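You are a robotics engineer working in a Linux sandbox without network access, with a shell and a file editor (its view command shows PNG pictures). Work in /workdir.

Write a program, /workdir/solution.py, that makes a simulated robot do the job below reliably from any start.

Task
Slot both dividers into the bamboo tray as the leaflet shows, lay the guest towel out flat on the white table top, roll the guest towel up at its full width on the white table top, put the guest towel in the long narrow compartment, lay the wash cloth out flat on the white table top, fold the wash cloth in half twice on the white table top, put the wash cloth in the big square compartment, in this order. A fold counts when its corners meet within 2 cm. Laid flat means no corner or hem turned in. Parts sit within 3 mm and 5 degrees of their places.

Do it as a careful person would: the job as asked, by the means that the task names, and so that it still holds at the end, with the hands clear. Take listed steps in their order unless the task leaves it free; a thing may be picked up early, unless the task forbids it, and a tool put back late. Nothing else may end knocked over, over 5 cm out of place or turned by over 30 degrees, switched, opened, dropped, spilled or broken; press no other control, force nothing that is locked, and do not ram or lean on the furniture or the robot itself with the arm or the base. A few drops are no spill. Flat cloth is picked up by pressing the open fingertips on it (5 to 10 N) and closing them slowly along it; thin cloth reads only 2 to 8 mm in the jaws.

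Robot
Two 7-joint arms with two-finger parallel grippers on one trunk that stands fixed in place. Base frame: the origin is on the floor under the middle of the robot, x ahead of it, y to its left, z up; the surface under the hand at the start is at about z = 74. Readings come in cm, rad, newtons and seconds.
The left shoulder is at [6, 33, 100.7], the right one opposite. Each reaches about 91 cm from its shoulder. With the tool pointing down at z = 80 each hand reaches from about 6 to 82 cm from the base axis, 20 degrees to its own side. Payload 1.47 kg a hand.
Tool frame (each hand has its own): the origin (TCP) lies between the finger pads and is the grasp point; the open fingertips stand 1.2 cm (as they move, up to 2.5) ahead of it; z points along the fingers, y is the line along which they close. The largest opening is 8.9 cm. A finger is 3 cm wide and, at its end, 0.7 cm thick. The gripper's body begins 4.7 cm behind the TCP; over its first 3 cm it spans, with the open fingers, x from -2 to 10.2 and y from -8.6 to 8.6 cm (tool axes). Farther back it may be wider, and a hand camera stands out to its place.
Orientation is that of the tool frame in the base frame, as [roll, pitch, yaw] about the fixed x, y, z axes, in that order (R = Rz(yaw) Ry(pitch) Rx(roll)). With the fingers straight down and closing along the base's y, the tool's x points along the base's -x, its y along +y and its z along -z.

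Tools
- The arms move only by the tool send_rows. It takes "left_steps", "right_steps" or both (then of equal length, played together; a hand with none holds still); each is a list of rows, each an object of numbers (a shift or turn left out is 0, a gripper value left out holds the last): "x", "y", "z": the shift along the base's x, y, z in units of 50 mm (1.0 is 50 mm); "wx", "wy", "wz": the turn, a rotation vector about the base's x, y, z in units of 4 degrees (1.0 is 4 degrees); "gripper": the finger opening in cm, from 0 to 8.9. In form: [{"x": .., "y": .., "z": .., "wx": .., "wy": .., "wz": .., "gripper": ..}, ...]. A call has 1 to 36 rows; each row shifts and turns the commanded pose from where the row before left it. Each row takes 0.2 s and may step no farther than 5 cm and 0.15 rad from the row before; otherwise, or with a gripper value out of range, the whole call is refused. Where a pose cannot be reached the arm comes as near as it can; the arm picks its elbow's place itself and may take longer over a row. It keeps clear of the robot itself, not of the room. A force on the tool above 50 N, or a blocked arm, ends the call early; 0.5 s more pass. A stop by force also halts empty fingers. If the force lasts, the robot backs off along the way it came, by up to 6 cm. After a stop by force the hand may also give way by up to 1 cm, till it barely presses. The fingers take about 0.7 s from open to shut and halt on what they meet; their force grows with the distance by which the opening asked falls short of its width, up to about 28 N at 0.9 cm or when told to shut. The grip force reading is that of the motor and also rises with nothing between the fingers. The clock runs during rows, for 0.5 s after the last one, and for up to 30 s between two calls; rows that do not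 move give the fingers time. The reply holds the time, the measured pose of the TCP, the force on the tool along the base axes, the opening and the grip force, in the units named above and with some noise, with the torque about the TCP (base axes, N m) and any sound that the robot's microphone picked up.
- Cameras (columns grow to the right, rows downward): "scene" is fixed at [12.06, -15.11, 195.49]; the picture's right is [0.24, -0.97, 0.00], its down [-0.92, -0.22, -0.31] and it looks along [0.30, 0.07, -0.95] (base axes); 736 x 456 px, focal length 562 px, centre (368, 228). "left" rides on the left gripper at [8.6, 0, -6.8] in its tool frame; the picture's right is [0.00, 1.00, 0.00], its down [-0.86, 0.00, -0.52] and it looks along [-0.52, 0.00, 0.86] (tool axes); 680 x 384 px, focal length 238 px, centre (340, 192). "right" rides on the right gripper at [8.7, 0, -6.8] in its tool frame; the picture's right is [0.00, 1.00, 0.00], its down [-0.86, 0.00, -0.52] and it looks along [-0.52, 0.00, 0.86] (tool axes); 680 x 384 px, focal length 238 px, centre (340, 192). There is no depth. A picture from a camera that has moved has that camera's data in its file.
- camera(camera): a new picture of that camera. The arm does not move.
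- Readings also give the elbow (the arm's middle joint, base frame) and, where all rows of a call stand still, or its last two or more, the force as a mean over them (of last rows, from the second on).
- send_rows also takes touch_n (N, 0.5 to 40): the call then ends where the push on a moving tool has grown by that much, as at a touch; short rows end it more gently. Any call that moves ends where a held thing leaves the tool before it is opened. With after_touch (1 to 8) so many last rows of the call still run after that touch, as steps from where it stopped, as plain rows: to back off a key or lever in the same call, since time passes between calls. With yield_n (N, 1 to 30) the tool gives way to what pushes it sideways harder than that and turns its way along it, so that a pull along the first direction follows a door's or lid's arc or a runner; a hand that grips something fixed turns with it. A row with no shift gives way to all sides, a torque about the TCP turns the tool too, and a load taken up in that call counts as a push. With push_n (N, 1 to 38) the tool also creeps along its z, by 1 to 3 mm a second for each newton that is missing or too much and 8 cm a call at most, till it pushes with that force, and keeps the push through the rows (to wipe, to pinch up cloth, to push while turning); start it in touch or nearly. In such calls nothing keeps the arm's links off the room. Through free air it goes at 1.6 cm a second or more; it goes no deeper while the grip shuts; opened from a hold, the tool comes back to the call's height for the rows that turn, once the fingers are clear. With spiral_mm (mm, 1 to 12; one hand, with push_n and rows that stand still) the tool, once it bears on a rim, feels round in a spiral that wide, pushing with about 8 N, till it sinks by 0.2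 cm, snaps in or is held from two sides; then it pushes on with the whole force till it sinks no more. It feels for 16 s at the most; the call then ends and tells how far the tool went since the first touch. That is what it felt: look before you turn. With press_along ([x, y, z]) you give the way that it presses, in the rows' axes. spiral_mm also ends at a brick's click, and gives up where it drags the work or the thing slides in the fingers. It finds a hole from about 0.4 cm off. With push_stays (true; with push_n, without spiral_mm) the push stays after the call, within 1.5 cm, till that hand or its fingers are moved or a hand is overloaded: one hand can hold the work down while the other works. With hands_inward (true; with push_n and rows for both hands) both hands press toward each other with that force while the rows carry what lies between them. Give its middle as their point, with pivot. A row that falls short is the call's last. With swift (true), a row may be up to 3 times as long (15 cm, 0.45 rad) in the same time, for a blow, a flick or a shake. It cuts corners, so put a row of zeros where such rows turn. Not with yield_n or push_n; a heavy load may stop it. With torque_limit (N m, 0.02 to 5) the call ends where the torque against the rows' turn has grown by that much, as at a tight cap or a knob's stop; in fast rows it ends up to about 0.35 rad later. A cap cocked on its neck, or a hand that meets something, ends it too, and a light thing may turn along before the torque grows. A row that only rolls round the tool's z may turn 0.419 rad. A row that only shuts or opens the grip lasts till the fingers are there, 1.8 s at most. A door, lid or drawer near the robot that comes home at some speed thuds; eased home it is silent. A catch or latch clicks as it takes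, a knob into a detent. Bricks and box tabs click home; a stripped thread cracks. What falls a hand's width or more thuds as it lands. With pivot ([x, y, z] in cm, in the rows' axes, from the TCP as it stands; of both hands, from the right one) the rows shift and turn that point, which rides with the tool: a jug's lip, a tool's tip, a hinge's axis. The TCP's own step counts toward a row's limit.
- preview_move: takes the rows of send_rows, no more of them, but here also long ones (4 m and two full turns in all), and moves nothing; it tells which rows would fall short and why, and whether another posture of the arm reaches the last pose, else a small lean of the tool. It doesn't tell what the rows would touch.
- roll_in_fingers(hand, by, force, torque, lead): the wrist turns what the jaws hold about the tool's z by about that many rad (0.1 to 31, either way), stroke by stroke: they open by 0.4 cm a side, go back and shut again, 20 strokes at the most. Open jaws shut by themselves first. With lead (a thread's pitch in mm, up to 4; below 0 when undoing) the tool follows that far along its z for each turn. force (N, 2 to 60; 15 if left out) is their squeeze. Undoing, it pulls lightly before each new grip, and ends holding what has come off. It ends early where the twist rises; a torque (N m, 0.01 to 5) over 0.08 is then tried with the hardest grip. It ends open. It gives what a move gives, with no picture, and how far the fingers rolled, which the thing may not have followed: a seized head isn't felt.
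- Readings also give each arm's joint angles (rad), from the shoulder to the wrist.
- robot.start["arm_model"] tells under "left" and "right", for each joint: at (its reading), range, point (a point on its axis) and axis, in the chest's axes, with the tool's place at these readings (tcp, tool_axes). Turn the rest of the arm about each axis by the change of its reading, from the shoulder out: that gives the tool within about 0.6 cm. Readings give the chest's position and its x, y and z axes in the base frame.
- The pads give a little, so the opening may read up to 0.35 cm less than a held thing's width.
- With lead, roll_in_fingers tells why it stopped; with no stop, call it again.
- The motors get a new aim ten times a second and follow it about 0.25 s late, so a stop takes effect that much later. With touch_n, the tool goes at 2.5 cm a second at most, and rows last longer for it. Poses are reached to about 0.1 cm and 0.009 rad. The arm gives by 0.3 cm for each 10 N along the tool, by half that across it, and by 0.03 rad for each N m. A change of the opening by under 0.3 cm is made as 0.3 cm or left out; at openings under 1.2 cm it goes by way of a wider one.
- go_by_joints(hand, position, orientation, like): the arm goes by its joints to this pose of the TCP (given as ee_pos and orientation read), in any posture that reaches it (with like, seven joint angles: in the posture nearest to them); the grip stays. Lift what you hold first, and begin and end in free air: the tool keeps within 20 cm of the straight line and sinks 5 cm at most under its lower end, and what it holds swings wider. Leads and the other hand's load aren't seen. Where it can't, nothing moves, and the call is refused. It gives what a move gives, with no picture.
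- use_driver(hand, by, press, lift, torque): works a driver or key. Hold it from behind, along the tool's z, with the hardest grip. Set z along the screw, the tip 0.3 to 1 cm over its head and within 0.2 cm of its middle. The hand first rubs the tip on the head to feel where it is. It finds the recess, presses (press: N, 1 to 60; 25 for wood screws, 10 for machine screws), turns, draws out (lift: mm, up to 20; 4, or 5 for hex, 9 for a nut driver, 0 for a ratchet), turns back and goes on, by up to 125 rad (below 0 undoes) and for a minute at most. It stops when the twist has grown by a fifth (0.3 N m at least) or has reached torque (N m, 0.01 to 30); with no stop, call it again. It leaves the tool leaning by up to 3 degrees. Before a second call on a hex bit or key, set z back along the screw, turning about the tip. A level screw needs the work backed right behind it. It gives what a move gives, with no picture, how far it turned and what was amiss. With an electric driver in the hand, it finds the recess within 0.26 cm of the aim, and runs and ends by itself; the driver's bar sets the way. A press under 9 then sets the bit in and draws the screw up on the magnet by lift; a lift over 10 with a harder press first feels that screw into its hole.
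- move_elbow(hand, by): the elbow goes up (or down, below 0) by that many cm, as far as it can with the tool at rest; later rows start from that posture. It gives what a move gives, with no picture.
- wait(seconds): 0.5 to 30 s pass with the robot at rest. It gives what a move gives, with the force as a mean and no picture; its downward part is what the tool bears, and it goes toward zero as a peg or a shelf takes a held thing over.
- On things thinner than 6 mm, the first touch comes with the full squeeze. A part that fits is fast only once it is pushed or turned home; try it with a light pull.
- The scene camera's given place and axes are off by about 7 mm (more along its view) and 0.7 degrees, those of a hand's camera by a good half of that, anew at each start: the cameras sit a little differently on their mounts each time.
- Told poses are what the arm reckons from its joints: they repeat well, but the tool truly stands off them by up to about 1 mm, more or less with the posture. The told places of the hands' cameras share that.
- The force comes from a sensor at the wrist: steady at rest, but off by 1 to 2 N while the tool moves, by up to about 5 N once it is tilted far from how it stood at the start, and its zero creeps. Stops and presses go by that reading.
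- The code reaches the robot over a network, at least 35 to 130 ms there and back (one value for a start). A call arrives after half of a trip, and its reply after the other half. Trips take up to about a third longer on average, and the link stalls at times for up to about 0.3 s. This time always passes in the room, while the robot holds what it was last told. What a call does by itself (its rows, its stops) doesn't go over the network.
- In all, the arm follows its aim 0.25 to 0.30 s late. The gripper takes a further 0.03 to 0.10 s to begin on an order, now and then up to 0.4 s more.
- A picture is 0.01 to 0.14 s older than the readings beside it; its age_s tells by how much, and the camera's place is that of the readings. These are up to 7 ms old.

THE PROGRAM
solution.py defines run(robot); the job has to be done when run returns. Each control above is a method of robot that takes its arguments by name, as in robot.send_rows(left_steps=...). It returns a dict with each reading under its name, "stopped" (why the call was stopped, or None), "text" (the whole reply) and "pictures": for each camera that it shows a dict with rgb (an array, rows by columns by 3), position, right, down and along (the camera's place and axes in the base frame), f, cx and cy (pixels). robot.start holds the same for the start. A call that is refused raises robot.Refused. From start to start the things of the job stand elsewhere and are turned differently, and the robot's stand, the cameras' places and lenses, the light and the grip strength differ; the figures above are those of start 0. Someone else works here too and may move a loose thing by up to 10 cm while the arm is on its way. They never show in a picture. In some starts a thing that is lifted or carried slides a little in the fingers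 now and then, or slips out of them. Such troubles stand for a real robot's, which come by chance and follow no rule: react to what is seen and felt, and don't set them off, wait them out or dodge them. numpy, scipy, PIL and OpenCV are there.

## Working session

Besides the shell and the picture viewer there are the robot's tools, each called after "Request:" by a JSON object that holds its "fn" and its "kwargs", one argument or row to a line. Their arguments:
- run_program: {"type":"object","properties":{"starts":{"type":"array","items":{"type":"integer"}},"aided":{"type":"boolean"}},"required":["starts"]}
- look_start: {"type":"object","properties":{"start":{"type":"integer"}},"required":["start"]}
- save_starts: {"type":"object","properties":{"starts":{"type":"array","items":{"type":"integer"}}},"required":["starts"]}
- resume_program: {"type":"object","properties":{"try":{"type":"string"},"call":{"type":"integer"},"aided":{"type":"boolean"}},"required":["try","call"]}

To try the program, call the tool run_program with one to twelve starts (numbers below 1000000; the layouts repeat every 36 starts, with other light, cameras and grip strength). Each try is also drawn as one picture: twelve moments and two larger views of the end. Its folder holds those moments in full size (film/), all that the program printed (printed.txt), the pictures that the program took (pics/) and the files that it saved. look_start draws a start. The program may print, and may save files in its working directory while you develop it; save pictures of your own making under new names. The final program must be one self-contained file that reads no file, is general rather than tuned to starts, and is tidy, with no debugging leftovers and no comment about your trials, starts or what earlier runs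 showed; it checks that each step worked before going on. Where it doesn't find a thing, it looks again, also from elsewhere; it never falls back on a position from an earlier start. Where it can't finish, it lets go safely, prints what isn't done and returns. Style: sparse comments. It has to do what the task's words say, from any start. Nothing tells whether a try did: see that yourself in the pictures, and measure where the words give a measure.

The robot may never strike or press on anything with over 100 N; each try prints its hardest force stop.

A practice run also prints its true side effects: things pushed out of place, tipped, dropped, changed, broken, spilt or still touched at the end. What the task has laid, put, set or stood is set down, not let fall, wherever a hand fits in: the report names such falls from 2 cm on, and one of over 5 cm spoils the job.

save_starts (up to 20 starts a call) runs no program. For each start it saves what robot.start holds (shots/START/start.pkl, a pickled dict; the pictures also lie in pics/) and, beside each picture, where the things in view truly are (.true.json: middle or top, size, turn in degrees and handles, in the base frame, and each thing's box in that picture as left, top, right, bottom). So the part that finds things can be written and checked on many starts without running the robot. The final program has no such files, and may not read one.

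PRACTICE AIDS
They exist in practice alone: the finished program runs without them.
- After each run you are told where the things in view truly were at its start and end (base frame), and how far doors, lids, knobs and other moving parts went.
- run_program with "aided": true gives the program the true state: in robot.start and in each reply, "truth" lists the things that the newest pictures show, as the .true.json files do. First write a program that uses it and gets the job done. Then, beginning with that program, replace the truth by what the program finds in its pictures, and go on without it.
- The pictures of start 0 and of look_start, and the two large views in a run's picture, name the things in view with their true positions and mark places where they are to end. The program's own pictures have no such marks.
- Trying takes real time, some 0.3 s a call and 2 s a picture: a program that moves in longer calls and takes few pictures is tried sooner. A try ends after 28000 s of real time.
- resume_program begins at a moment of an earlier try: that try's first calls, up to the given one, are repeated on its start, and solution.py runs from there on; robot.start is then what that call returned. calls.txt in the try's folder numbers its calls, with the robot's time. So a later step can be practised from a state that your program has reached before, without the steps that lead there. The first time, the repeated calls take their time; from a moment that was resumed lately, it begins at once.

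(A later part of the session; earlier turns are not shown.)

```bash
cd /workdir; cat src/towel.py src/wash.py src/bench.py
```

```text
from cloth import *

# ---------------------------------------------------------------- the guest towel

SPREAD = {"left": 8.0, "right": -8.0}
ABREAST = {h: (0, t) for h, t in SPREAD.items()}
NARROW = vec(-10.05, 0, 0), vec(9.5, 33.0)


class Towel(Cloth):
    FIRST, RADIUS = 10.3, 4.8

    def __init__(self, bench):
        super().__init__(bench, GREEN, vec(27.6, 39.6), "guest towel")

    def nearest(self, track, margin, least):
        """The s along the track that keeps `margin` from the table's edge and is at least at x = `least`."""
        return track.s_at(max(self.b.near + margin + 14 * abs(track.u[1]), least))

    def turn_hem(self, shape):
        """The first turn: the near hem over onto the towel."""
        track = shape.track(AHEAD)
        begin = self.scoop(shape, track, SPREAD, 3.0, 0.1)
        s = min(self.nearest(track, 2.5, 37), begin - 1)
        k = self.FIRST / 10.3
        end = (s + 10.3 * k, 1.7, -0.6)
        self.stroke(track, ABREAST, [(begin, 0.8, 0, 0), (s + 1, 0.8, 0, 0)], 10)
        self.stroke(track, ABREAST, [(s + 1 + 2.1 * k, 1 + 1.5 * k, 0, 0), (s + 5.8 * k, 1.2 + 2.4 * k, -0.3, 0), (s + 8.5 * k, 1.4 + 1.8 * k, -0.6, 0), (*end, 0)], 8)
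        self.let_go(track, ABREAST, *end, 1.5)
        self.place = track.point(s + 22)

    def flip(self, shape, track):
        """Take the fold and bring it over the hem, which makes the core of the roll."""
        lean, thick, opening, radius = 0.44, 0.8, 4.0, self.RADIUS
        raised = Shape.of(self.view, self.kind, TABLE + 0.95)
        spots = {h: (raised.ends(track, t)[0], t) for h, t in SPREAD.items()}

        def jaws(s, z, gap, grip):
            return s + gap / 2 * math.cos(lean), z + gap / 2 * math.sin(lean), lean, grip

        self.hover(track, spots, 0.2, opening)
        stations = [jaws(s, z, opening, opening) for s, z in ((-1.5, 5), (-1, 0.4), (-0.1, 0.4))]
        for grip in np.linspace(opening, 0, 9)[1:]:
            gap = max(grip, thick)
            stations.append(jaws((opening - gap) * 0.3 - 0.1, 0.4, gap, grip))
        self.stroke(track, spots, stations + stations[-1:] * 2, 15)
        self.check_hold(*HANDS)
        pivot = min(self.nearest(track, 2.5, np.clip(40 - self.b.lane / 2, 34, 38)), 3)
        end = (pivot + radius + 0.5, 1.6, -0.6)
        self.stroke(track, ABREAST, [(pivot - 0.9, 1.5, 0.17, 0), (pivot - 0.9, 0.6 + 0.7 * radius, 0.1, 0), (pivot, 0.8 + radius, -0.26, 0),
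                                     (pivot + 0.7 * radius, 1 + 0.7 * radius, -0.5, 0), (*end, 0)], 8)
        self.let_go(track, ABREAST, *end, thick + 0.6)
        self.place = track.point(pivot + track.length / 2 - 3)

    def hover(self, track, spots, lean, opening):
        self.yaws = self.outward(track, spots)
        self.b.travel({h: self.reaching(h, at(track.point(*spot), TABLE + 9), self.yaws[h], track.u * lean, opening)
                       for h, spot in spots.items()}, 88)

    def wrap_tail(self, shape, width, height):
        """Bring the tail from the far side over the roll."""
        back, bite, r = shape.track(-AHEAD), 3.2, height / 2 + 0.3
        sides = {"left": -10.5, "right": 10.5}
        begin = self.scoop(shape, back, sides, bite, 0.08)
        far = back.length - width + r
        free, arc = far - begin + 0.4, []
        for a in np.linspace(0.35, math.pi, 9):
            s, z = vec(far, r) - vec(math.sin(a), math.cos(a)) * r + vec(-math.cos(a), 0.8 * math.sin(a)) * max(free - r * a, 0)
            arc.append(vec(s, z + 0.6, -0.3 * (a / math.pi) ** 2, 0))
        beyond = arc[-1][0] - back.length
        arc.append(vec(arc[-1][0] - np.clip(0.25 * (beyond - 3), 0, 1), max(arc[-1][1] - 0.6 * max(beyond - 3, 0), 1.6), -0.3, 0))
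        shift = min(self.nearest(back, 4.5, 38) - arc[-1][0], 0)
        stations = [(begin, 1.2, 0, 0), (begin + shift, 1.2, 0, 0)] + [p + vec(shift, 0, 0, 0) for p in arc]
        spots = {h: (0, t) for h, t in sides.items()}
        self.stroke(back, spots, stations, 10, sideways=False)
        self.check_hold(*HANDS)
        self.unhand(back, spots, *stations[-1][:3], 3.5)
        self.place = back.point(back.length + shift + max(beyond + bite, 0) / 2 - width / 2)

    def tuck_tail(self, track, width, grip, hanging):
        """Lift the roll and set it down on the tail, which then trails on the far side again."""
        raised = Shape.of(self.view, self.kind, TABLE + 1.8)
        spots = {h: (raised.ends(track, t)[1] - width / 2, t) for h, t in SPREAD.items()}
        middle = np.mean([s for s, _ in spots.values()])
        tail, opening, end = max(middle - width / 2, 0), min(width + 2, OPEN), self.nearest(track, 6.5, 42)
        lean, height = np.clip(0.2 * (4.0 - tail), -0.4, 0.3), max(tail, hanging) + 6
        self.hover(track, spots, 0, opening)
        self.stroke(track, spots, [(0, 0.8, 0, g) for g in (*np.linspace(opening, grip, 6), grip, grip)], 12)
        self.stroke(track, ABREAST, [(middle, 3, 0, grip), (end + height + 1, height, 0.3, grip), (end + 5, 2.2, 0.4, grip),
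                                     (end + 1, 1.7, max(lean, 0), grip), (end, 1.4, lean, grip)], 10)
        self.stroke(track, ABREAST, [(end, 1.4, lean, grip + 1.5), (end, 1.5, 0.7 * lean, width), (end, 1.5, 0.7 * lean, width),
                                     (end - 2.5 * lean, 8, 0, width)], 8)
        self.place = track.point(end + max(tail - 5, 0) / 2)

    def progress(self, least, most):
        """Its outline and its track, if it is still square and as long as expected."""
        shape = self.look()
        track = shape.track(AHEAD)
        if (abs(track.breadth - self.size[0] - 0.7) > 2.2 or not least < track.length < most or abs(track.u[1]) > 0.4
                or shape.area < 0.78 * track.length * track.breadth):
            raise Slipped(self.name)
        return shape, track

    def shape_up(self, shape):
        """Roll it up: make a core, then wind the rest round it half a turn at a time."""
        self.turn_hem(shape)
        shape, track = self.progress(28, 37)
        self.flip(shape, track)
        shape, track = self.progress(22, track.length - 2.5)
        for width, height, grip in ((5.5, 2.4, 1.8), (5.8, 3.6, 2.2), (6.5, 4.2, 2.4)):
            hanging = track.length - 11
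            self.wrap_tail(shape, width, height)
            shape, track = self.progress(5, track.length - 1.5)
            self.tuck_tail(track, width + 0.5, grip, hanging)
            shape, track = self.progress(5, track.length + 3.5)
            if track.length < 11.5:
                return Shape.of(self.view, self.kind, TABLE + 2.3)
        return None

    def stow(self, shape):
        """Carry the roll by its middle and lower it slantwise, so that the tail's end is swept under it."""
        b, track = self.b, shape.track(AHEAD)
        middle = track.point(min(track.length / 2, 3.8))
        yaw = b.yaw("right", middle, angle(track.v), math.pi)

        def around(z, grip):
            return self.reaching("right", at(middle, TABLE + z), yaw, grip=grip, way=track.v)

        def over(s, z, grip=2.8):
            goal = b.tray.point(NARROW[0])[:2]
            turned = b.yaw("right", goal, b.tray.yaw + math.pi / 2, math.pi)
            u = heading(angle(track.u) + turned - yaw)
            return self.reaching("right", at(goal + u * s, FLOOR + z), turned, grip=grip, way=perp(u))

        b.travel({"right": around(7, OPEN)}, 90)
        if b.move({"right": around(0.6, OPEN)}, touch_n=5):
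            raise Blocked("the roll is not where it was seen")
        b.go({"right": [around(0.5, grip) for grip in (7.5, 6, 4.5, 2.8, 2.8)]}, 10)
        b.go({"right": b.within_reach("right", moved(b.pose("right"), dz=18))}, 10)
        self.over_tray(lambda: over(3, 18))
        b.go({"right": [over(3, 18), over(3, 7.5)]}, 10)
        b.move({"right": [over(1.8, 4.6), over(-0.8, 1.6), over(0, 0.8)]}, touch_n=8)
        P = b.pose("right")
        b.go({"right": [moved(P, grip=4.2), moved(P, grip=5.5), moved(P, grip=5.5), moved(P, dz=10, grip=5.5)]}, 8)
        extent = self.in_tray(*NARROW, 3.0)
        return extent is not None and extent[1] > 24
from towel import *

# ---------------------------------------------------------------- the wash cloth

SQUARE = vec(5.05, -6.5, 0), vec(19.5, 20.0)
BITE = 3.5


class WashCloth(Cloth):
    SKEW, EXTRA, SIDE, GRIP = 0.8, 0.9, 4.2, -1.5

    def __init__(self, bench):
        super().__init__(bench, YELLOW, vec(27.6, 27.6), "wash cloth")

    def raise_edge(self, shape, track, sides, tilt, draw):
        """Lift the edge at the track's start half way over, drawing the cloth back by `draw` first."""
        begin = self.scoop(shape, track, sides, BITE, tilt) - draw
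        self.stroke(track, {h: (0, t) for h, t in sides.items()},
                    [(begin + draw, 1.5, 0, 0), (begin + 0.8, 3.5, 0, 0), (begin + 3.6, 7, 0, 0),
                     (track.length - draw - 14.5, 9, -0.1, 0)], 8)
        self.check_hold(*sides)

    def lay_edge(self, track, goals, height):
        """Bring the held edge down so that it ends at these (s, t)."""
        spots, lean = {h: (s - BITE, t) for h, (s, t) in goals.items()}, -0.4
        self.stroke(track, spots, [(-6.3, 7.5, lean * 0.7, 0), (-2.1, 4.5, lean, 0), (0, height, lean, 0)], 8)
        self.check_hold(*spots)
        self.unhand(track, spots, 0, height, lean, 4.5)
        self.place = track.point(np.mean([s for s, _ in goals.values()]) - 7)

    def first_fold(self, shape):
        """Near hem onto far hem, a little to the right: the second fold moves the inner layer's corner the other way."""
        b, track, sides = self.b, shape.track(AHEAD), {"left": 10.5, "right": -10.5}
        draw = max(track.length - track.s_at(max(b.near + 17.5, 51)), 0.5)
        self.raise_edge(shape, track, sides, 0.1, draw)
        b.send({h: [{}] for h in HANDS})
        seen = Shape.of(b.see("right"), self.kind, LYING, Grid.around(track.point(track.length - draw), 24, 0.15))
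        if not seen:
            raise Slipped(self.name)
        ends = {h: seen.ends(track, t)[1] for h, t in sides.items()}
        across = Track(track.origin, track.v)
        shift = seen.ends(across, 2.5 - ends["right"])[0] - shape.ends(across, -2.5)[0]
        self.lay_edge(track, {h: (ends[h], t + np.clip(shift, -3, 3) - self.SKEW) for h, t in sides.items()}, 1.4)
        self.look()
        shape = Shape.of(self.view, self.kind, TABLE + 0.7)
        track = shape.track(AHEAD)
        even = abs(track.length - 13.7) < 0.7 and abs(track.breadth - 28.1) < 0.8 and max(shape.gaps(track)) < 1.4
        return shape if even else None

    def second_fold(self, shape):
        """The left end onto the right one, held near its loose corners."""
        track = shape.track(-LEFTWARD)
        self.b.rest("right")
        self.raise_edge(shape, track, {"left": self.SIDE}, 0.14, 0)
        self.lay_edge(track, {"left": (shape.ends(track, self.SIDE)[1] + self.EXTRA, self.SIDE)}, 1.9)
        self.b.rest("left")
        self.view = self.b.look_down("right", self.place, 30, 0.9)
        return self.tidy(TABLE)

    def tidy(self, base):
        """Its outline in the last view, if it is square and its top layer ends close to the lower ones."""
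        shape = Shape.of(self.view, self.kind, base + 1.6, Grid.around(self.place, 17, 0.1))
        top = shape and shape.top_face(self.view, base + 1.6)
        if not top:
            return None
        track = shape.track(LEFTWARD)
        across = Track(track.origin, track.v)
        whole, upper = shape.ends(track, -4), top.ends(track, -3.5)
        short = math.hypot(upper[0] - whole[0], top.ends(across, -4)[0] - shape.ends(across, -3)[0])
        self.measures = vec(np.ptp(whole), np.ptp(upper), upper[0] - whole[0], short, track.breadth, shape.gaps(track)[0], top.area)
        good = (np.ptp(whole) + np.ptp(upper) < 27.9 and short < 2.4 and abs(track.breadth - 14) < 1.1
                and shape.gaps(track)[0] < 1.5 and top.area > 105)
        return shape if good else None

    def shape_up(self, shape):
        """Fold it twice. Returns its outline, or None if its corners do not meet."""
        shape = self.first_fold(shape)
        return shape and self.second_fold(shape)

    def stow(self, shape):
        """Take it by its loose edges, and let the fold touch down first and trail."""
        b, track, side = self.b, shape.track(LEFTWARD), self.GRIP

        def over(s, z, grip=0.0):
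            u = heading(angle(track.u) + wrap(b.tray.yaw - angle(track.u), math.pi / 2))
            tip = at(Track(b.tray.point(SQUARE[0])[:2], u).point(s, side), FLOOR + z)
            return self.reaching("right", tip, self.yaws["right"] + wrap(angle(u) - angle(track.u)), grip=grip, way=perp(u))

        s = self.scoop(shape, track, {"right": side}, 4.5, 0.2)
        self.stroke(track, {"right": (s, side)}, [(0, 3, 0, 0), (4, 9, 0, 0), (4, 18, 0, 0)], 8)
        self.check_hold("right")
        self.over_tray(lambda: over(8, 18))
        b.go({"right": [over(8, 18), over(8, 13), over(6, 10.5), over(1, 6.5), over(-1.5, 3.8), over(-2.3, 2.0)]}, 8)
        b.go({"right": [over(-2.5, 2.0, 1.8), over(-3.6, 2.2, 3.4), over(-4.6, 2.6, 5), over(-4.6, 2.6, 5), over(-4.8, 9, 5)]}, 4)
        return self.in_tray(*SQUARE, 2.0) is not None and self.tidy(FLOOR) is not None
from sight import *

# ---------------------------------------------------------------- looking and travelling

EYE = vec(8.65, 0, -6.8)
GAZE = 0.54  # the lean at which a hand's camera looks straight down
REST = {"left": vec(28, 60, 106), "right": vec(28, -62, 106)}


def eye_pose(eye, yaw, tilt=0.0, grip=OPEN):
    """The pose that has the camera at `eye`, looking down and `tilt` toward `yaw`."""
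    lean = heading(yaw) * (GAZE + tilt)
    return pose(eye - down(yaw, lean) @ EYE, yaw, lean, grip)


def frame(P):
    return P[:3], down(P[3], P[4:6])


def backed(P, by, grip=None):
    return moved(P, *(frame(P)[1][:, 2] * -by), grip=grip)


class Bench(Rig):
    """The arms with their cameras, and what is known of the table."""

    def __init__(self, robot):
        super().__init__(robot)
        self.white, self.mount = {}, {h: np.zeros(6) for h in HANDS}
        self.tray = self.near = self.left = self.front = self.lane = None

    def laden(self, hand):
        return self.width(hand) > 0.12 and self.grip[hand] < max(2.9, self.width(hand) - 0.12)

    def slack(self, hand, P):
        return self.arms[hand].slack(*frame(P))

    def wrist(self, hand, P):
        return P[:3] - frame(P)[1][:, 2] * self.arms[hand].along

    def twist(self, hand, P):
        return abs(P[3] - self.bearing(hand, P))

    def yaw(self, hand, p, a, period=2 * math.pi):
        """The heading `a`, give or take whole periods, that turns the wrist least."""
        middle = self.bearing(hand, p)
        return middle + wrap(a - middle, period)

    def clearance(self, places, yaws):
        """The gap between two upright hands at these places, and between their wrists and forearms."""
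        grippers, arms = [], []
        for hand, xy, yaw in zip(HANDS, places, yaws):
            ahead, back = heading(yaw), unit(self.arms[hand].shoulder[:2] - xy)
            grippers.append([xy + ahead * x + perp(ahead) * y for x, y in ((0, -5.5), (0, 0), (0, 5.5), (8, -2.5), (8, 2.5))])
            arms.append([xy + back * x for x in (0, 7.6, 15, 22)])
        return min(distance.cdist(*grippers).min() - 7.0, distance.cdist(*arms).min() - 12.5)

    def within_reach(self, hand, P, margin=1.5):
        P = P.copy()
        while self.slack(hand, P) < margin:
            P[:2] += unit(self.arms[hand].shoulder[:2] - P[:2]) * 0.5
        while self.wrist(hand, P)[0] < 15 and norm(self.wrist(hand, P) - self.arms[hand].shoulder) < 26:
            P[0] += 0.5
        return P

    def settle(self, paths):
        for _ in range(2):
            if any(norm(self.pose(h)[:3] - P[:3]) + 16 * norm(self.pose(h)[3:6] - P[3:6]) > 0.06
                   for h, P in paths.items()):
                self.go(paths, 8)

    def travel(self, goals, height=90, speed=24):
        """Up to `height` if lower, across, and down to the goals."""
        paths = {}
        for hand, goal in goals.items():
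            here = self.pose(hand)
            paths[hand] = [self.within_reach(hand, moved(P, dz=max(height - P[2], 0)), 0.3) for P in (here, goal)] + [goal]
        self.go(paths, speed)

    def unwind(self, hand, P):
        """Go to the high pose P by the joints if the elbow has wandered from above the arm's line."""
        q = self.now[hand + "_joint angles"]
        side = -1 if hand == "left" else 1
        bearing = angle(P[:2] - self.arms[hand].shoulder[:2])
        if abs(q[2]) < 0.8 and abs(q[0] - side * bearing) < 1.1 and abs(q[4]) < 1.5:
            return
        here = self.pose(hand)
        self.go({hand: self.within_reach(hand, moved(here, dz=max(103 - here[2], 0)))})
        try:
            self.take(self.robot.go_by_joints(
                hand=hand, position=P[:3].tolist(), orientation=Rotation.from_matrix(frame(P)[1]).as_euler("xyz").tolist(),
                like=[side * bearing, 0.0, 0.0, 1.8, 0.0, 1.5, float(side * (bearing - P[3]))]))
        except self.robot.Refused:
            pass

    def rest_pose(self, hand):
        return pose(REST[hand], self.bearing(hand, REST[hand]))

    def rest(self, *hands):
        goals = {h: self.rest_pose(h) for h in hands if norm(self.pose(h)[:3] - REST[h]) > 1}
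        if goals:
            self.travel(goals, 96)

    def letting_go(self, hand, opening):
        """The way to open the jaws and draw them back."""
        P = self.pose(hand)
        clear = backed(P, 7, opening)
        clear[4] = min(clear[4], max(clear[0] - 45, 0) / 30)
        return [moved(P, grip=g) for g in (max(opening / 2, P[6]), opening, opening)] + [self.within_reach(hand, clear, 0.3)]

    def withdraw(self, hand, opening):
        """Let go and go to rest, with the elbow raised if the arm is in its own way."""
        for _ in range(3):
            try:
                if self.pose(hand)[2] < 96 or self.laden(hand):
                    self.go({hand: self.letting_go(hand, min(opening, OPEN))}, 12)
                return self.rest(hand)
            except Slipped:
                pass
            except Blocked:
                self.take(self.robot.move_elbow(hand=hand, by=10))
        raise Failed(f"the {hand} arm is stuck")

    def put_down(self, hand):
        """Set down whatever the hand still holds where it is, and take the hand clear."""
        try:
            if self.laden(hand):
                self.move({hand: moved(self.pose(hand), dz=TABLE + 2 - self.pose(hand)[2])}, touch_n=4)
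        except Slipped:
            pass
        self.withdraw(hand, self.width(hand) + 2.5)

    def finish(self):
        for hand in HANDS:
            try:
                self.put_down(hand)
            except (Failed, self.robot.Refused):
                print(f"The {hand} hand could not be taken clear.")

    def see(self, hand):
        pic = self.picture(hand)
        if hand not in self.white:
            self.white[hand] = white_of(pic)
        return View(pic, self.white[hand], self.mount[hand])

    def look(self, hand, P, height=92):
        P = moved(P, grip=self.grip[hand]) if self.laden(hand) else P
        self.travel({hand: self.within_reach(hand, P)}, height)
        self.send({hand: [{}]})
        return self.see(hand)

    def look_down(self, hand, xy, height=34, yaw=None):
        """A view from nearly straight above `xy`, clear of the fingers."""
        yaw = self.bearing(hand, xy) if yaw is None else yaw
        return self.look(hand, eye_pose(at(xy - heading(yaw) * 0.2 * height, TABLE + height), yaw))

    def aimed(self, hand, xy, yaw, height=46):
        """A pose whose camera has all round `xy` in sight, from as nearly above it as the arm reaches."""
        eye = at(xy - heading(yaw) * 6, TABLE + height)
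        while True:
            P = eye_pose(eye, yaw, math.atan2((xy - eye[:2]) @ heading(yaw) - 8, height))
            if self.slack(hand, P) > 1.5:
                return self.within_reach(hand, P)
            eye[:2] += unit(self.arms[hand].shoulder[:2] - eye[:2])

    def overviews(self, hand):
        """Wide views of the table, one after another, for as long as they are wanted."""
        side = 1 if hand == "left" else -1
        for x, y, tilt in ((42, 30, 0.2), (34, 45, 0.2), (55, 10, 0.2), (40, 20, -0.1)):
            P = eye_pose(vec(x, side * y, 125), 0, tilt)
            self.unwind(hand, P)
            yield self.look(hand, P, 104)

    def survey(self):
        self.travel({h: eye_pose(vec(42, y, 125), 0, 0.2) for h, y in zip(HANDS, (30, -30))}, 108)
        for view in self.overviews("left"):
            self.near, self.left = table_edges(view)
            if self.near and self.left:
                break
        else:
            raise Failed("the table's edges were not found")
        self.find_tray()
        self.rest("left")
        self.calibrate()

    def find_tray(self):
        for view in self.overviews("right"):
            self.tray = find_tray(view)
            if self.tray:
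                return view
        raise Failed("the tray was not found")

    def calibrate(self):
        """Find how each camera sits on its hand, and the tray's exact place, from views all round the tray."""
        for _ in range(3):
            middle, bearing = self.tray.p[:2], self.bearing("right", self.tray.p)
            views = [self.look("right", pose(at(middle + heading(bearing + a) * 5.5, z), bearing + a))
                     for a, z in ((-2.1, 106), (-0.3, 93), (2.1, 104))]
            views.append(self.look_down("right", middle, 42))
            tray, share, mount = fit(self.tray, views, WOOD, SLIDING, (16, 8, 4, 2, 2), np.zeros(6))
            tray = right_way_tray(tray, views)
            if tray and share > 0.75:
                self.tray, self.mount["right"] = tray, mount
                return
            self.find_tray()
        raise Failed("the tray could not be measured")

    def track_tray(self, view):
        """Bring the tray's place up to date. False if the view does not show it clearly."""
        tray, share, _ = fit(self.tray, [view], WOOD, SLIDING + vec(0, 0, 0.1, 0.003, 0.003, 0), (10, 5, 2))
        if share > 0.84:
            self.tray = Box.standing(TRAY, tray.p, tray.yaw)
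        return share > 0.84

    def refind_tray(self):
        """Look for the tray afresh, wherever it has been moved to."""
        old, view = self.tray, self.look_down("right", self.tray.p[:2], 48)
        self.tray = find_tray(view)
        if not self.tray:
            view = self.find_tray()
        self.tray = self.tray if abs(wrap(self.tray.yaw - old.yaw)) < math.pi / 2 else self.tray.reversed()
        self.track_tray(view)

    def find_lane(self):
        """The free strip of the table that both hands reach best: its near end and its right side."""
        self.rest("right")
        self.front, self.lane = max(self.near + 3.5, 37), -13.0
        self.widen_lane(next(self.overviews("left")), 0)

    def widen_lane(self, view, least):
        """Keep the lane clear of the rack and the tray, if they stand in it by more than `least`."""
        kinds = view.kinds(WHOLE.points(TABLE + 1))
        cloth = ndimage.binary_dilation(WHOLE.opened(kinds >= GREEN, 1.5), WHOLE.disc(4))
        x, y = WHOLE.xy[..., 0], WHOLE.xy[..., 1]
        wood = np.isin(kinds, WOOD) & ~cloth & (x > self.near) & (x < self.front + 48) & (y < self.left - 40)
        wood = np.any(WHOLE.pieces(wood, 4) + [wood & False], 0)
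        lane = np.max((y + np.where(x < self.front + 20, 6.0, 3.5))[wood], initial=self.lane)
        if lane > self.lane + least:
            self.lane = lane
```

```bash
cd /workdir; cat dev/x_two.py dev/x_pad.py dev/clothlog.py dev/hooks.py dev/drv_full.py; cat solution.py; cat dev/build.py
```

```text
from clothlog import *
def wood(b):
    Slotter(b, LONG, "long divider").run(); Slotter(b, SHORT, "short divider").run()
def go(robot,kind,with_wood,times=9,**kw):
    b=Bench(robot); t=Towel(b); w=WashCloth(b); c,o=(t,w) if kind=='towel' else (w,t)
    for k,v in kw.items(): setattr(c,k,v)
    log('VARIANT',kw); b.survey()
    if with_wood: wood(b)
    b.find_lane(); o.park()
    for n in range(times):
        sh=c.flatten(o,n>0)
        try:
            sh=c.shape_up(sh)
            if sh and c.stow(sh) and kind=='towel': return
        except (Slipped,Blocked) as e: log('EXC',str(e)[:60]); c.set_down()
from clothlog import *
from x_fold import order_of, errors, wood
CLOSE[0]=False
K=[0]
H='right'
def measure(c,o,tag,close=True):
    b=c.b; K[0]+=1
    v=b.look_down(H,c.place,27,0.9); t=T(c); sh=Shape.of(v,c.kind,TABLE+1.3); c.view=v; c.shape=sh; c.place=sh.middle
    tr=sh.track(LEFTWARD); k=np.array(t['own_corners'])[o]; nl,nr,fl,fr=k
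    stack=np.array([fr,nr,nl,fl]); loc=tr.local(stack[:,:2]); loc[:,1]+=tr.breadth/2
    mx=distance.pdist(k[:,:2]).max()
    log('M',K[0],tag,'max %.1f'%mx,'s',loc[:,0].round(1),'t',loc[:,1].round(1),'z',(stack[:,2]-74).round(1),'%.1fx%.1f %.0fd'%(tr.length,tr.breadth,math.degrees(angle(tr.u))-90),t['top_z'])
    d=dict(top=v.pic,true=t,stack=stack,white=b.white[H],mount=b.mount[H],tag=tag,max=mx)
    if close and mx<7:
        out=unit(-tr.u-tr.v); corner=tr.point(0,-tr.breadth/2); yaw=b.yaw(H,corner,angle(out))
        b.go({H:c.reaching(H,at(corner+out*.5,TABLE+8),yaw,grip=OPEN)}); b.send({H:[{}]}); d['close']=b.picture(H)
        im=d['close']['rgb'][30:330,170:510].copy(); cv2.putText(im,f'{K[0]} {tag} {mx:.1f}',(4,18),0,.65,(0,0,255),2); Image.fromarray(im).save(f'm{K[0]:02d}.png')
    pickle.dump(d,open(f'm{K[0]:02d}.pkl','wb'))
    return sh,tr,stack,mx
def shot(c,tag):
    c.b.send({H:[{}]}); im=c.b.picture(H)['rgb'][84:384,170:510].copy(); cv2.putText(im,f'{tag} {c.b.width(H):.2f}',(4,18),0,.65,(255,0,0),2); Image.fromarray(im).save(f'm{K[0]:02d}x.png')
def drag(c,tr,stack,h):
    b=c.b; goal=stack[:3,:2].mean(0); d=goal-stack[3,:2]
    p=stack[3,:2]+tr.u*2.5+tr.v*2.5; yaw=b.yaw(H,p,angle(perp(d)),math.pi)
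    R=lambda xy,z:c.reaching(H,at(xy,TABLE+z),yaw)
    b.go({H:R(p,6)}); b.go({H:[R(p,h),R(p,h)]},8); f0=b.force(H); b.go({H:[R(p+d,h),R(p+d,h)]},4); f1=b.force(H); b.go({H:R(p+d,6)},10)
    log('DRAG',h,(d@np.array([tr.u,tr.v]).T).round(1),f0,f1)
def ridge(c,sh,tr,across,off=(0,0),grip=8.5,push=8):
    b=c.b; xy=sh.middle+tr.u*off[0]+tr.v*off[1]; yaw=b.yaw(H,xy,angle(perp(across)),math.pi); p=Pinch(xy,perp(heading(yaw)))
    c.pinch({H:p},{H:yaw},grip,6,push=push); w=b.width(H); z=c.tip(H)[2]-TABLE
    R=lambda xy,z,g=0:c.reaching(H,at(xy,TABLE+z),yaw,grip=g,way=heading(yaw))
    b.go({H:[R(xy,3),R(xy,13)]},8); shot(c,'ridge'); goal=xy+np.clip(c.spot-sh.middle,-4,4)
    b.go({H:[R(goal,13),R(goal,z+1)]},8); b.move({H:R(goal,z-1)},touch_n=3)
    b.send({H:[{"gripper":float(g)} for g in np.linspace(w,grip,8)[1:]]+[{}]},push_n=c.OPENPUSH)
    b.go({H:moved(b.pose(H),dz=6)},10); c.place=sh.middle+goal-xy; log('RIDGE w',w,'z',round(z,2))
def edge(c,sh,about,side,bite=4.5,tilt=.2):
    b=c.b; track=sh.track(about); s=c.scoop(sh,track,{H:side},bite,tilt); w=b.width(H)
    c.stroke(track,{H:(s,side)},[(0,3,0,0),(4,9,0,0),(4,16,0,0)],8); shot(c,'edge')
    tr=Track(sh.middle+np.clip(c.spot-sh.middle,-4,4),track.u); k=bite-4.5
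    over=lambda s,z,g=0.:c.reaching(H,at(tr.point(s+k,side),TABLE+z),c.yaws[H],grip=g,way=tr.v)
    b.go({H:[over(8,16),over(8,13-k),over(6,10.5-k),over(1,6.5),over(-1.5,3.8),over(-2.3,2.0)]},8)
    b.go({H:[over(-2.5,2.0,1.8),over(-3.6,2.2,3.4),over(-4.6,2.6,5),over(-4.6,2.6,5),over(-4.8,9,5)]},4); c.place=tr.origin; log('EDGE w',w)
VAR={'Ru':lambda c,sh,tr:ridge(c,sh,tr,tr.u),
     'Rv':lambda c,sh,tr:ridge(c,sh,tr,tr.v),
     'Rd':lambda c,sh,tr:ridge(c,sh,tr,unit(tr.u-tr.v)),
     'Rv6':lambda c,sh,tr:ridge(c,sh,tr,tr.v,(0,0),6.5,10),
     'E4':lambda c,sh,tr:edge(c,sh,tr.u,-4),
     'E1':lambda c,sh,tr:edge(c,sh,tr.u,-1.5),
     'H':lambda c,sh,tr:edge(c,sh,tr.v,2),
     'F':lambda c,sh,tr:edge(c,sh,-tr.u,0),
     'G':lambda c,sh,tr:edge(c,sh,-tr.v,0)}
def experiment(robot,names,heights,openpush=3,**kw):
    b=Bench(robot); t=Towel(b); c=WashCloth(b); c.OPENPUSH=openpush
    for k,v in kw.items(): setattr(c,k,v)
    b.survey(); b.find_lane(); t.park(); i=j=0
    for n in range(5):
        sh=c.flatten(t,n>0); o=order_of(c)
        try:
            track=sh.track(AHEAD); c.fold(sh,track,{"left":10.5,"right":-10.5},1,max(track.length-track.s_at(max(b.near+17.5,51)),.5))
            c.folded(AHEAD,13.7,27.6,.7); errors(c,o,1); sh=Shape.of(c.view,c.kind,TABLE+.7)
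            b.rest('right'); c.fold(sh,sh.track(-LEFTWARD),{"left":c.SIDE},2); b.rest('left'); c.spot=c.place+vec(2,0)
            sh,tr,stack,mx=measure(c,o,'fold')
            while mx<6:
                if b.now['t']>CAP[0]: raise Failed('cap')
                if norm(stack[3,:2]-stack[:3,:2].mean(0))>1.2:
                    h=heights[j%len(heights)]; j+=1; drag(c,tr,stack,h); sh,tr,stack,mx=measure(c,o,f'drag{h}')
                    if mx>4.5: break
                v=names[i%len(names)]; i+=1; VAR[v](c,sh,tr); sh,tr,stack,mx=measure(c,o,v)
        except (Slipped,Blocked) as e: log('EXC',str(e)[:60]); c.set_down()
from hooks import *
from wash import *
import cloth, os
from PIL import Image
START=int(os.getcwd().split('start')[-1]) if 'start' in os.getcwd() else 0
def T(c): return truth().get(c.name)
N=[0]
def label(c,xy):
    t=c.true
    if not t: return '?'
    d=[norm(vec(*k[:2])-xy) for k in t['own_corners']]; i=int(np.argmin(d))
    return f'{i}@{d[i]:.1f}' if d[i]<4 else '-'
def draw(c,shape,extra=None):
    m=shape.middle; g=Grid(m-27,m+27,0.18)
    im=sample(c.view.pic['rgb'],project(c.view.pic,g.points(LYING))); im=np.clip(im*(200/np.percentile(im,85)),0,255).astype(np.uint8)[::-1,::-1].copy()
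    def uv(p): q=g.cell(p[:2]); return (int(im.shape[1]-q[0]),int(im.shape[0]-q[1]))
    for k in shape.corners: cv2.circle(im,uv(k.xy),int(2+5*k.quality),(0,0,255),1)
    if c.true:
        for i,k in enumerate(c.true['own_corners']): cv2.putText(im,str(i),uv(vec(*k)),0,.5,(255,0,0),1); cv2.circle(im,uv(vec(*k)),2,(255,0,0),-1)
    for h,p in (extra or {}).items(): cv2.line(im,uv(p.xy-p.across*3),uv(p.xy+p.across*3),(255,0,255) if h=='left' else (0,255,255),2)
    cv2.putText(im,f'{N[0]} c{c.at_call} a{shape.area/c.size[0]/c.size[1]:.2f} o{c.true and c.true.get("lies_open")}',(3,14),0,.5,(0,0,0),2)
    Image.fromarray(im).save(f'v{N[0]:02d}{c.name[0]}.png')
_look=Cloth.look
def look(c,*a,**k):
    s=_look(c,*a,**k); c.true=T(c); c.shape=s; N[0]+=1; c.at_call=CALLS[0]; draw(c,s)
    pickle.dump(dict(pic=c.view.pic,true=c.true,white=c.b.white,kind=c.kind,front=c.b.front,lane=c.b.lane,mount=c.b.mount,near=c.b.near,left=c.b.left,tray=c.b.tray),open(f'v{N[0]:02d}.pkl','wb'))
    t=s.track(AHEAD)
    log('look',N[0],c.name[0],f'a{s.area/c.size.prod():.2f}',c.true and c.true.get('lies_open'),f'o{t.origin.round(1)} {math.degrees(angle(t.u)):.0f}d {t.length:.1f}x{t.breadth:.1f} gap{max(s.gaps(t)):.1f}',c.true and c.true.get('top_z')); return s
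Cloth.look=look
_pinch=Cloth.pinch
def pinch(c,p,y,*a,**k):
    draw(c,c.shape,p); r=_pinch(c,p,y,*a,**k); log('pinch',[(label(c,p[h].corner.xy) if p[h].corner else h[0],c.b.width(h),round(norm(c.b.pose(h)[4:6]),2)) for h in p]); return r
Cloth.pinch=pinch
W=lambda c,*a:(fmt(a),[c.b.width(h) for h in HANDS])
trace(Cloth,'pull_taut',W); trace(Cloth,'lay',W); trace(Bench,'find_lane',lambda b:fmt((b.near,b.left,b.front,b.lane)))
_holding=Cloth.holding
def holding(c,*h): r=_holding(c,*h); c.widths=[c.b.width(k) for k in h]; return r
Cloth.holding=holding
M=[0]
def profile(c,track,tag='',s=3.0):
    """side view of the roll's left end"""
    b=c.b; end=track.point(s,track.breadth/2); yaw=angle(track.v)
    b.rest('right')
    b.travel({'left':pose(at(end+track.v*5,85),yaw,-track.v*.3)},92); b.go({'left':pose(at(end+track.v*4.7,80.5),yaw,-track.v*.45)})
    pic=b.picture('left'); M[0]+=1; k=16
    S,Z=np.meshgrid(np.arange(-9,15,1/k),np.arange(82,73,-1/k)); P=np.dstack([end[0]+S*track.u[0],end[1]+S*track.u[1],Z])
    im=sample(pic['rgb'],project(pic,P)); im=np.clip(im*(215/np.percentile(im,90)),0,255).astype(np.uint8)
    for x in range(0,24): cv2.line(im,(x*k,9*k-(10 if x%5==1 else 4)),(x*k,9*k),(255,0,0),1)
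    cv2.putText(im,f'{M[0]} {tag}',(5,16),0,.5,(0,0,255),2); Image.fromarray(im).save(f'p{M[0]:02d}.png')
    b.go({'left':pose(at(end+track.v*5,88),yaw,-track.v*.3)})
def prepared(robot,lane=None):
    resume(robot); b=Bench(robot); RIG[0]=b
    from dv import truth0
    t=truth0(START); tb=t['white table top']['top']; b.near,b.left=tb[0]-35.2,tb[1]+70.3
    b.tray=Box.standing(TRAY,t['bamboo tray']['centre'],math.radians(t['bamboo tray']['yaw']))
    for h in HANDS:
        if b.now[h+'_grasp_force']>8: b.grip[h]=0.0
    if lane is not None: b.front,b.lane=max(b.near+3.5,37),lane
    return b
def calibrated(b,run):
    import glob
    for f in sorted(glob.glob(f'/workdir/runs/{run}/v*.pkl')):
        d=pickle.load(open(f,'rb'))
        if np.abs(d['pic']['right']-pickle.load(open(f,'rb'))['pic']['right']).max()==0 and 'mount' in d: b.mount,b.white,b.front,b.lane,b.near,b.left,b.tray=d['mount'],d['white'],d['front'],d['lane'],d['near'],d['left'],d['tray']; return

def meet(c):
    if not T(c): return log("corners unseen")
    k=np.array(T(c)['own_corners']); d=[round(norm((k[i]-k[j])[:2]),1) for i in range(4) for j in range(i)]
    log('corners',k.tolist(),sorted(d),T(c)['top_z'])
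def snap(b,hand='right'):
    M[0]+=1; Image.fromarray(b.picture(hand)['rgb']).save(f'p{M[0]:02d}.png')
trace(WashCloth,'lay_edge',lambda c,*a:c.widths)
CLOSE=[False]
def order_of(c):
    k=np.array(T(c)['own_corners']); i=np.argsort(k[:,0]); return sorted(i[:2],key=lambda j:-k[j,1])+sorted(i[2:],key=lambda j:-k[j,1])
_f1=WashCloth.first_fold
def first_fold(c,sh):
    c.order=order_of(c) if T(c) else None; r=_f1(c,sh); s=Shape.of(c.view,c.kind,TABLE+.7); t=s.track(AHEAD); e=''
    if T(c) and c.order:
        nl,nr,fl,fr=np.array(T(c)['own_corners'])[c.order]; e=f'{(nl-fl)[:2].round(1)} {(nr-fr)[:2].round(1)}'
    log('FOLD1',r is not None,f'{t.length:.1f}x{t.breadth:.1f} gap{max(s.gaps(t)):.1f}',e); return r
WashCloth.first_fold=first_fold
_ti=WashCloth.tidy
def tidy(c,base):
    c.measures=None; r=_ti(c,base); e=''; M[0]+=1; st=None
    s=Shape.of(c.view,c.kind,base+1.6)
    if T(c) and c.order and s:
        nl,nr,fl,fr=np.array(T(c)['own_corners'])[c.order]; st=np.array([fr,nr,nl,fl]); loc=s.track(LEFTWARD).local(st[:,:2]); loc-=loc.min(0)
        e='max %.1f s%s t%s'%(distance.pdist(loc).max(),loc[:,0].round(1),loc[:,1].round(1))
    log('TIDY' if base==TABLE else 'TRAY',r is not None,None if c.measures is None else c.measures.round(1),e)
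    pickle.dump(dict(top=c.view.raw,white=c.b.white['right'],mount=c.b.mount['right'],stack=st,base=base,place=c.place),open(f'm{M[0]:02d}.pkl','wb'))
    g=Grid.around(c.place,13,.1); im=sample(c.view.pic['rgb'],project(c.view.pic,g.points(base+1.6)))[::-1,::-1].copy()
    cv2.putText(im,f'{M[0]} {r is not None} {e[:8]}',(3,16),0,.6,(0,0,255),2); Image.fromarray(im).save(f'm{M[0]:02d}.png')
    return r
WashCloth.tidy=tidy
_in=Cloth.in_tray
def in_tray(c,*a):
    r=_in(c,*a); log('in_tray',c.name,r,T(c) and T(c)['top_z']); Image.fromarray(c.view.pic['rgb']).save(f't{CALLS[0]:03d}.png'); pickle.dump(dict(pic=c.view.pic,true=T(c),white=c.b.white['right'],tray=c.b.tray),open(f't{CALLS[0]:03d}.pkl','wb'))
    return r
Cloth.in_tray=in_tray
for n in ('flatten','set_down','retrieve','park','slide'): trace(Cloth,n)
trace(Cloth,'shake_out',lambda c,s,l:f'layered={l} {c.widths}')
for k in (Towel,WashCloth): trace(k,'stow'); trace(k,'shape_up')
trace(Towel,'wrap_tail',lambda c,*a:c.widths); trace(Towel,'flip',lambda c,*a:c.widths)
trace(Bench,'refind_tray')
_ch=Cloth.check_hold
def check_hold(c,*h):
    if not c.holding(*h): log('LOST',c.name,h,c.widths)
    _ch(c,*h)
Cloth.check_hold=check_hold
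trace(Towel,'tuck_tail')
PROFILE=[24]
_pr=Towel.progress
def progress(c,lo,hi):
    try: s,t=_pr(c,lo,hi)
    except Slipped: log('BADROLL',lo,round(hi,1)); t=c.shape.track(AHEAD); PROFILE[0] and profile(c,t,'BAD',t.length/2); raise
    if PROFILE[0] and t.length<PROFILE[0]: profile(c,t,f'{t.length:.1f} c{CALLS[0]}',3)
    return s,t
Towel.progress=progress
CAP=[1500]
_l2=Cloth.look
def look2(c):
    if c.b.now['t']>CAP[0]: raise Failed('time cap')
    return _l2(c)
Cloth.look=look2
import sys; sys.path[:0]=['/workdir/src','/workdir/dev']
import numpy as np, math, pickle, time, functools, traceback
import core
from core import *
np.set_printoptions(precision=2,suppress=True,linewidth=200)
LOG=open('log.txt','a',buffering=1)
RIG=[None]
def log(*a):
    t=RIG[0].now.get('t',0) if RIG[0] else 0
    print(f'[{CALLS[0]} {t:.0f}s]',*a,file=LOG)
CALLS=[0]
def truth(rig=None): return {t['name']:t for t in (rig or RIG[0]).now.get('truth',[])}
_take=Rig.take
def take(self,r):
    RIG[0]=self; CALLS[0]+=1
    r=_take(self,r)
    for k in r:
        if 'sound' in k or 'heard' in k: log('SOUND',k,r[k])
    return r
Rig.take=take
_send=Rig.send
def send(self,rows,**o):
    try: r=_send(self,rows,**o)
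    except Slipped as e: log('SLIPPED',str(e)[:50],*[(self.pose(h)[:3],self.width(h)) for h in rows]); raise
    if r and not ("touch_n" in o and "as much as was asked" in r): log("STOP",o,r[:110],*[(self.pose(h)[:3],self.force(h)) for h in rows])
    return r
Rig.send=send
def fmt(v):
    if hasattr(v,'yaw') and hasattr(v,'size'): return f'Box({v.p},{math.degrees(v.yaw):.1f})'
    if isinstance(v,(float,np.floating)): return f'{v:.2f}'
    if isinstance(v,(tuple,list)): return '('+', '.join(fmt(x) for x in v[:8])+')'
    s=str(v); return type(v).__name__ if ' object at ' in s or len(s)>150 else s
def trace(owner,name,after=None):
    f=getattr(owner,name)
    @functools.wraps(f)
    def g(*a,**k):
        r=f(*a,**k); log(name,'->',fmt(r),after(*a,**k) if after else ''); return r
    setattr(owner,name,g)
def resume(robot):
    if 'arm_model' not in robot.start or 'left_ee_pos' not in robot.start:
        s=robot.wait(seconds=0.5); s['arm_model']=pickle.load(open('/workdir/shots/0/start.pkl','rb'))['arm_model']; robot.start=s
import sys; sys.path[:0]=['/workdir/dev']
from clothlog import *
import main
for n in ('locate','pick_standing','pick_lying','slot','seated','drag','run'): trace(Slotter,n)
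for n in ('survey','finish'): trace(Bench,n)
def run(robot):
    main.run(robot); log('END')
import sys; sys.path[:0]=['/workdir/dev']
import clothlog
from clothlog import START,CAP,PROFILE,log,Failed
CAP[0]=680; PROFILE[0]=36
V={7:('wash',False,{}),9:('wash',False,{}),19:('wash',False,{}),28:('wash',False,{}),13:('wash',True,{}),16:('wash',True,{}),
   43:('towel',False,dict(FIRST=5.5,RADIUS=4.8)),45:('towel',False,dict(FIRST=7,RADIUS=4.8)),55:('towel',False,dict(FIRST=7,RADIUS=5.6)),
   64:('towel',False,dict(FIRST=4.5,RADIUS=4.8)),79:('towel',False,dict(FIRST=6,RADIUS=5.4)),81:('towel',False,dict(FIRST=8.3,RADIUS=5.6))}
def run(robot):
    import x_two
    k,w,kw=V[START]
    try: x_two.go(robot,k,w,**kw)
    except Failed as e: log('FAILED',e)
import re,sys
out=[]
for n in ('core','sight','bench','wood','cloth','towel','wash','main'):
    s=open(f'/workdir/src/{n}.py').read()
    s=re.sub(r'^from \w+ import \*\n+','',s,flags=re.M)
    out.append(s.strip('\n'))
head='"""Slots the dividers into the bamboo tray, rolls the guest towel, folds the wash cloth and stows both."""\n'
open(sys.argv[1] if len(sys.argv)>1 else '/workdir/solution.py','w').write(head+'\n\n\n'.join(out)+'\n')
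```

```bash
cd /workdir; cat dev/lg.sh; W=130 dev/lg.sh 060 ' M |RIDGE|EDGE' | grep -v drag | cut -c1-125 | head -120
```

```text
#!/bin/bash
# lg.sh RUN pattern starts...
r=$1; p=$2; shift; shift
for s in "$@"; do echo "== $s"; egrep "$p" /workdir/runs/${r}_start$s/log.txt | sed 's/  */ /g; s/stopped in row//; s/the force on the tool changed by as much as was asked; the commanded pose now [a-z]*/TOUCH/; s/the commanded pose is now the measured one//; s/array//g; s/\[ /[/g; s/ \]/]/g; s/ -> None//' | cut -c1-${W:-200}; done
```

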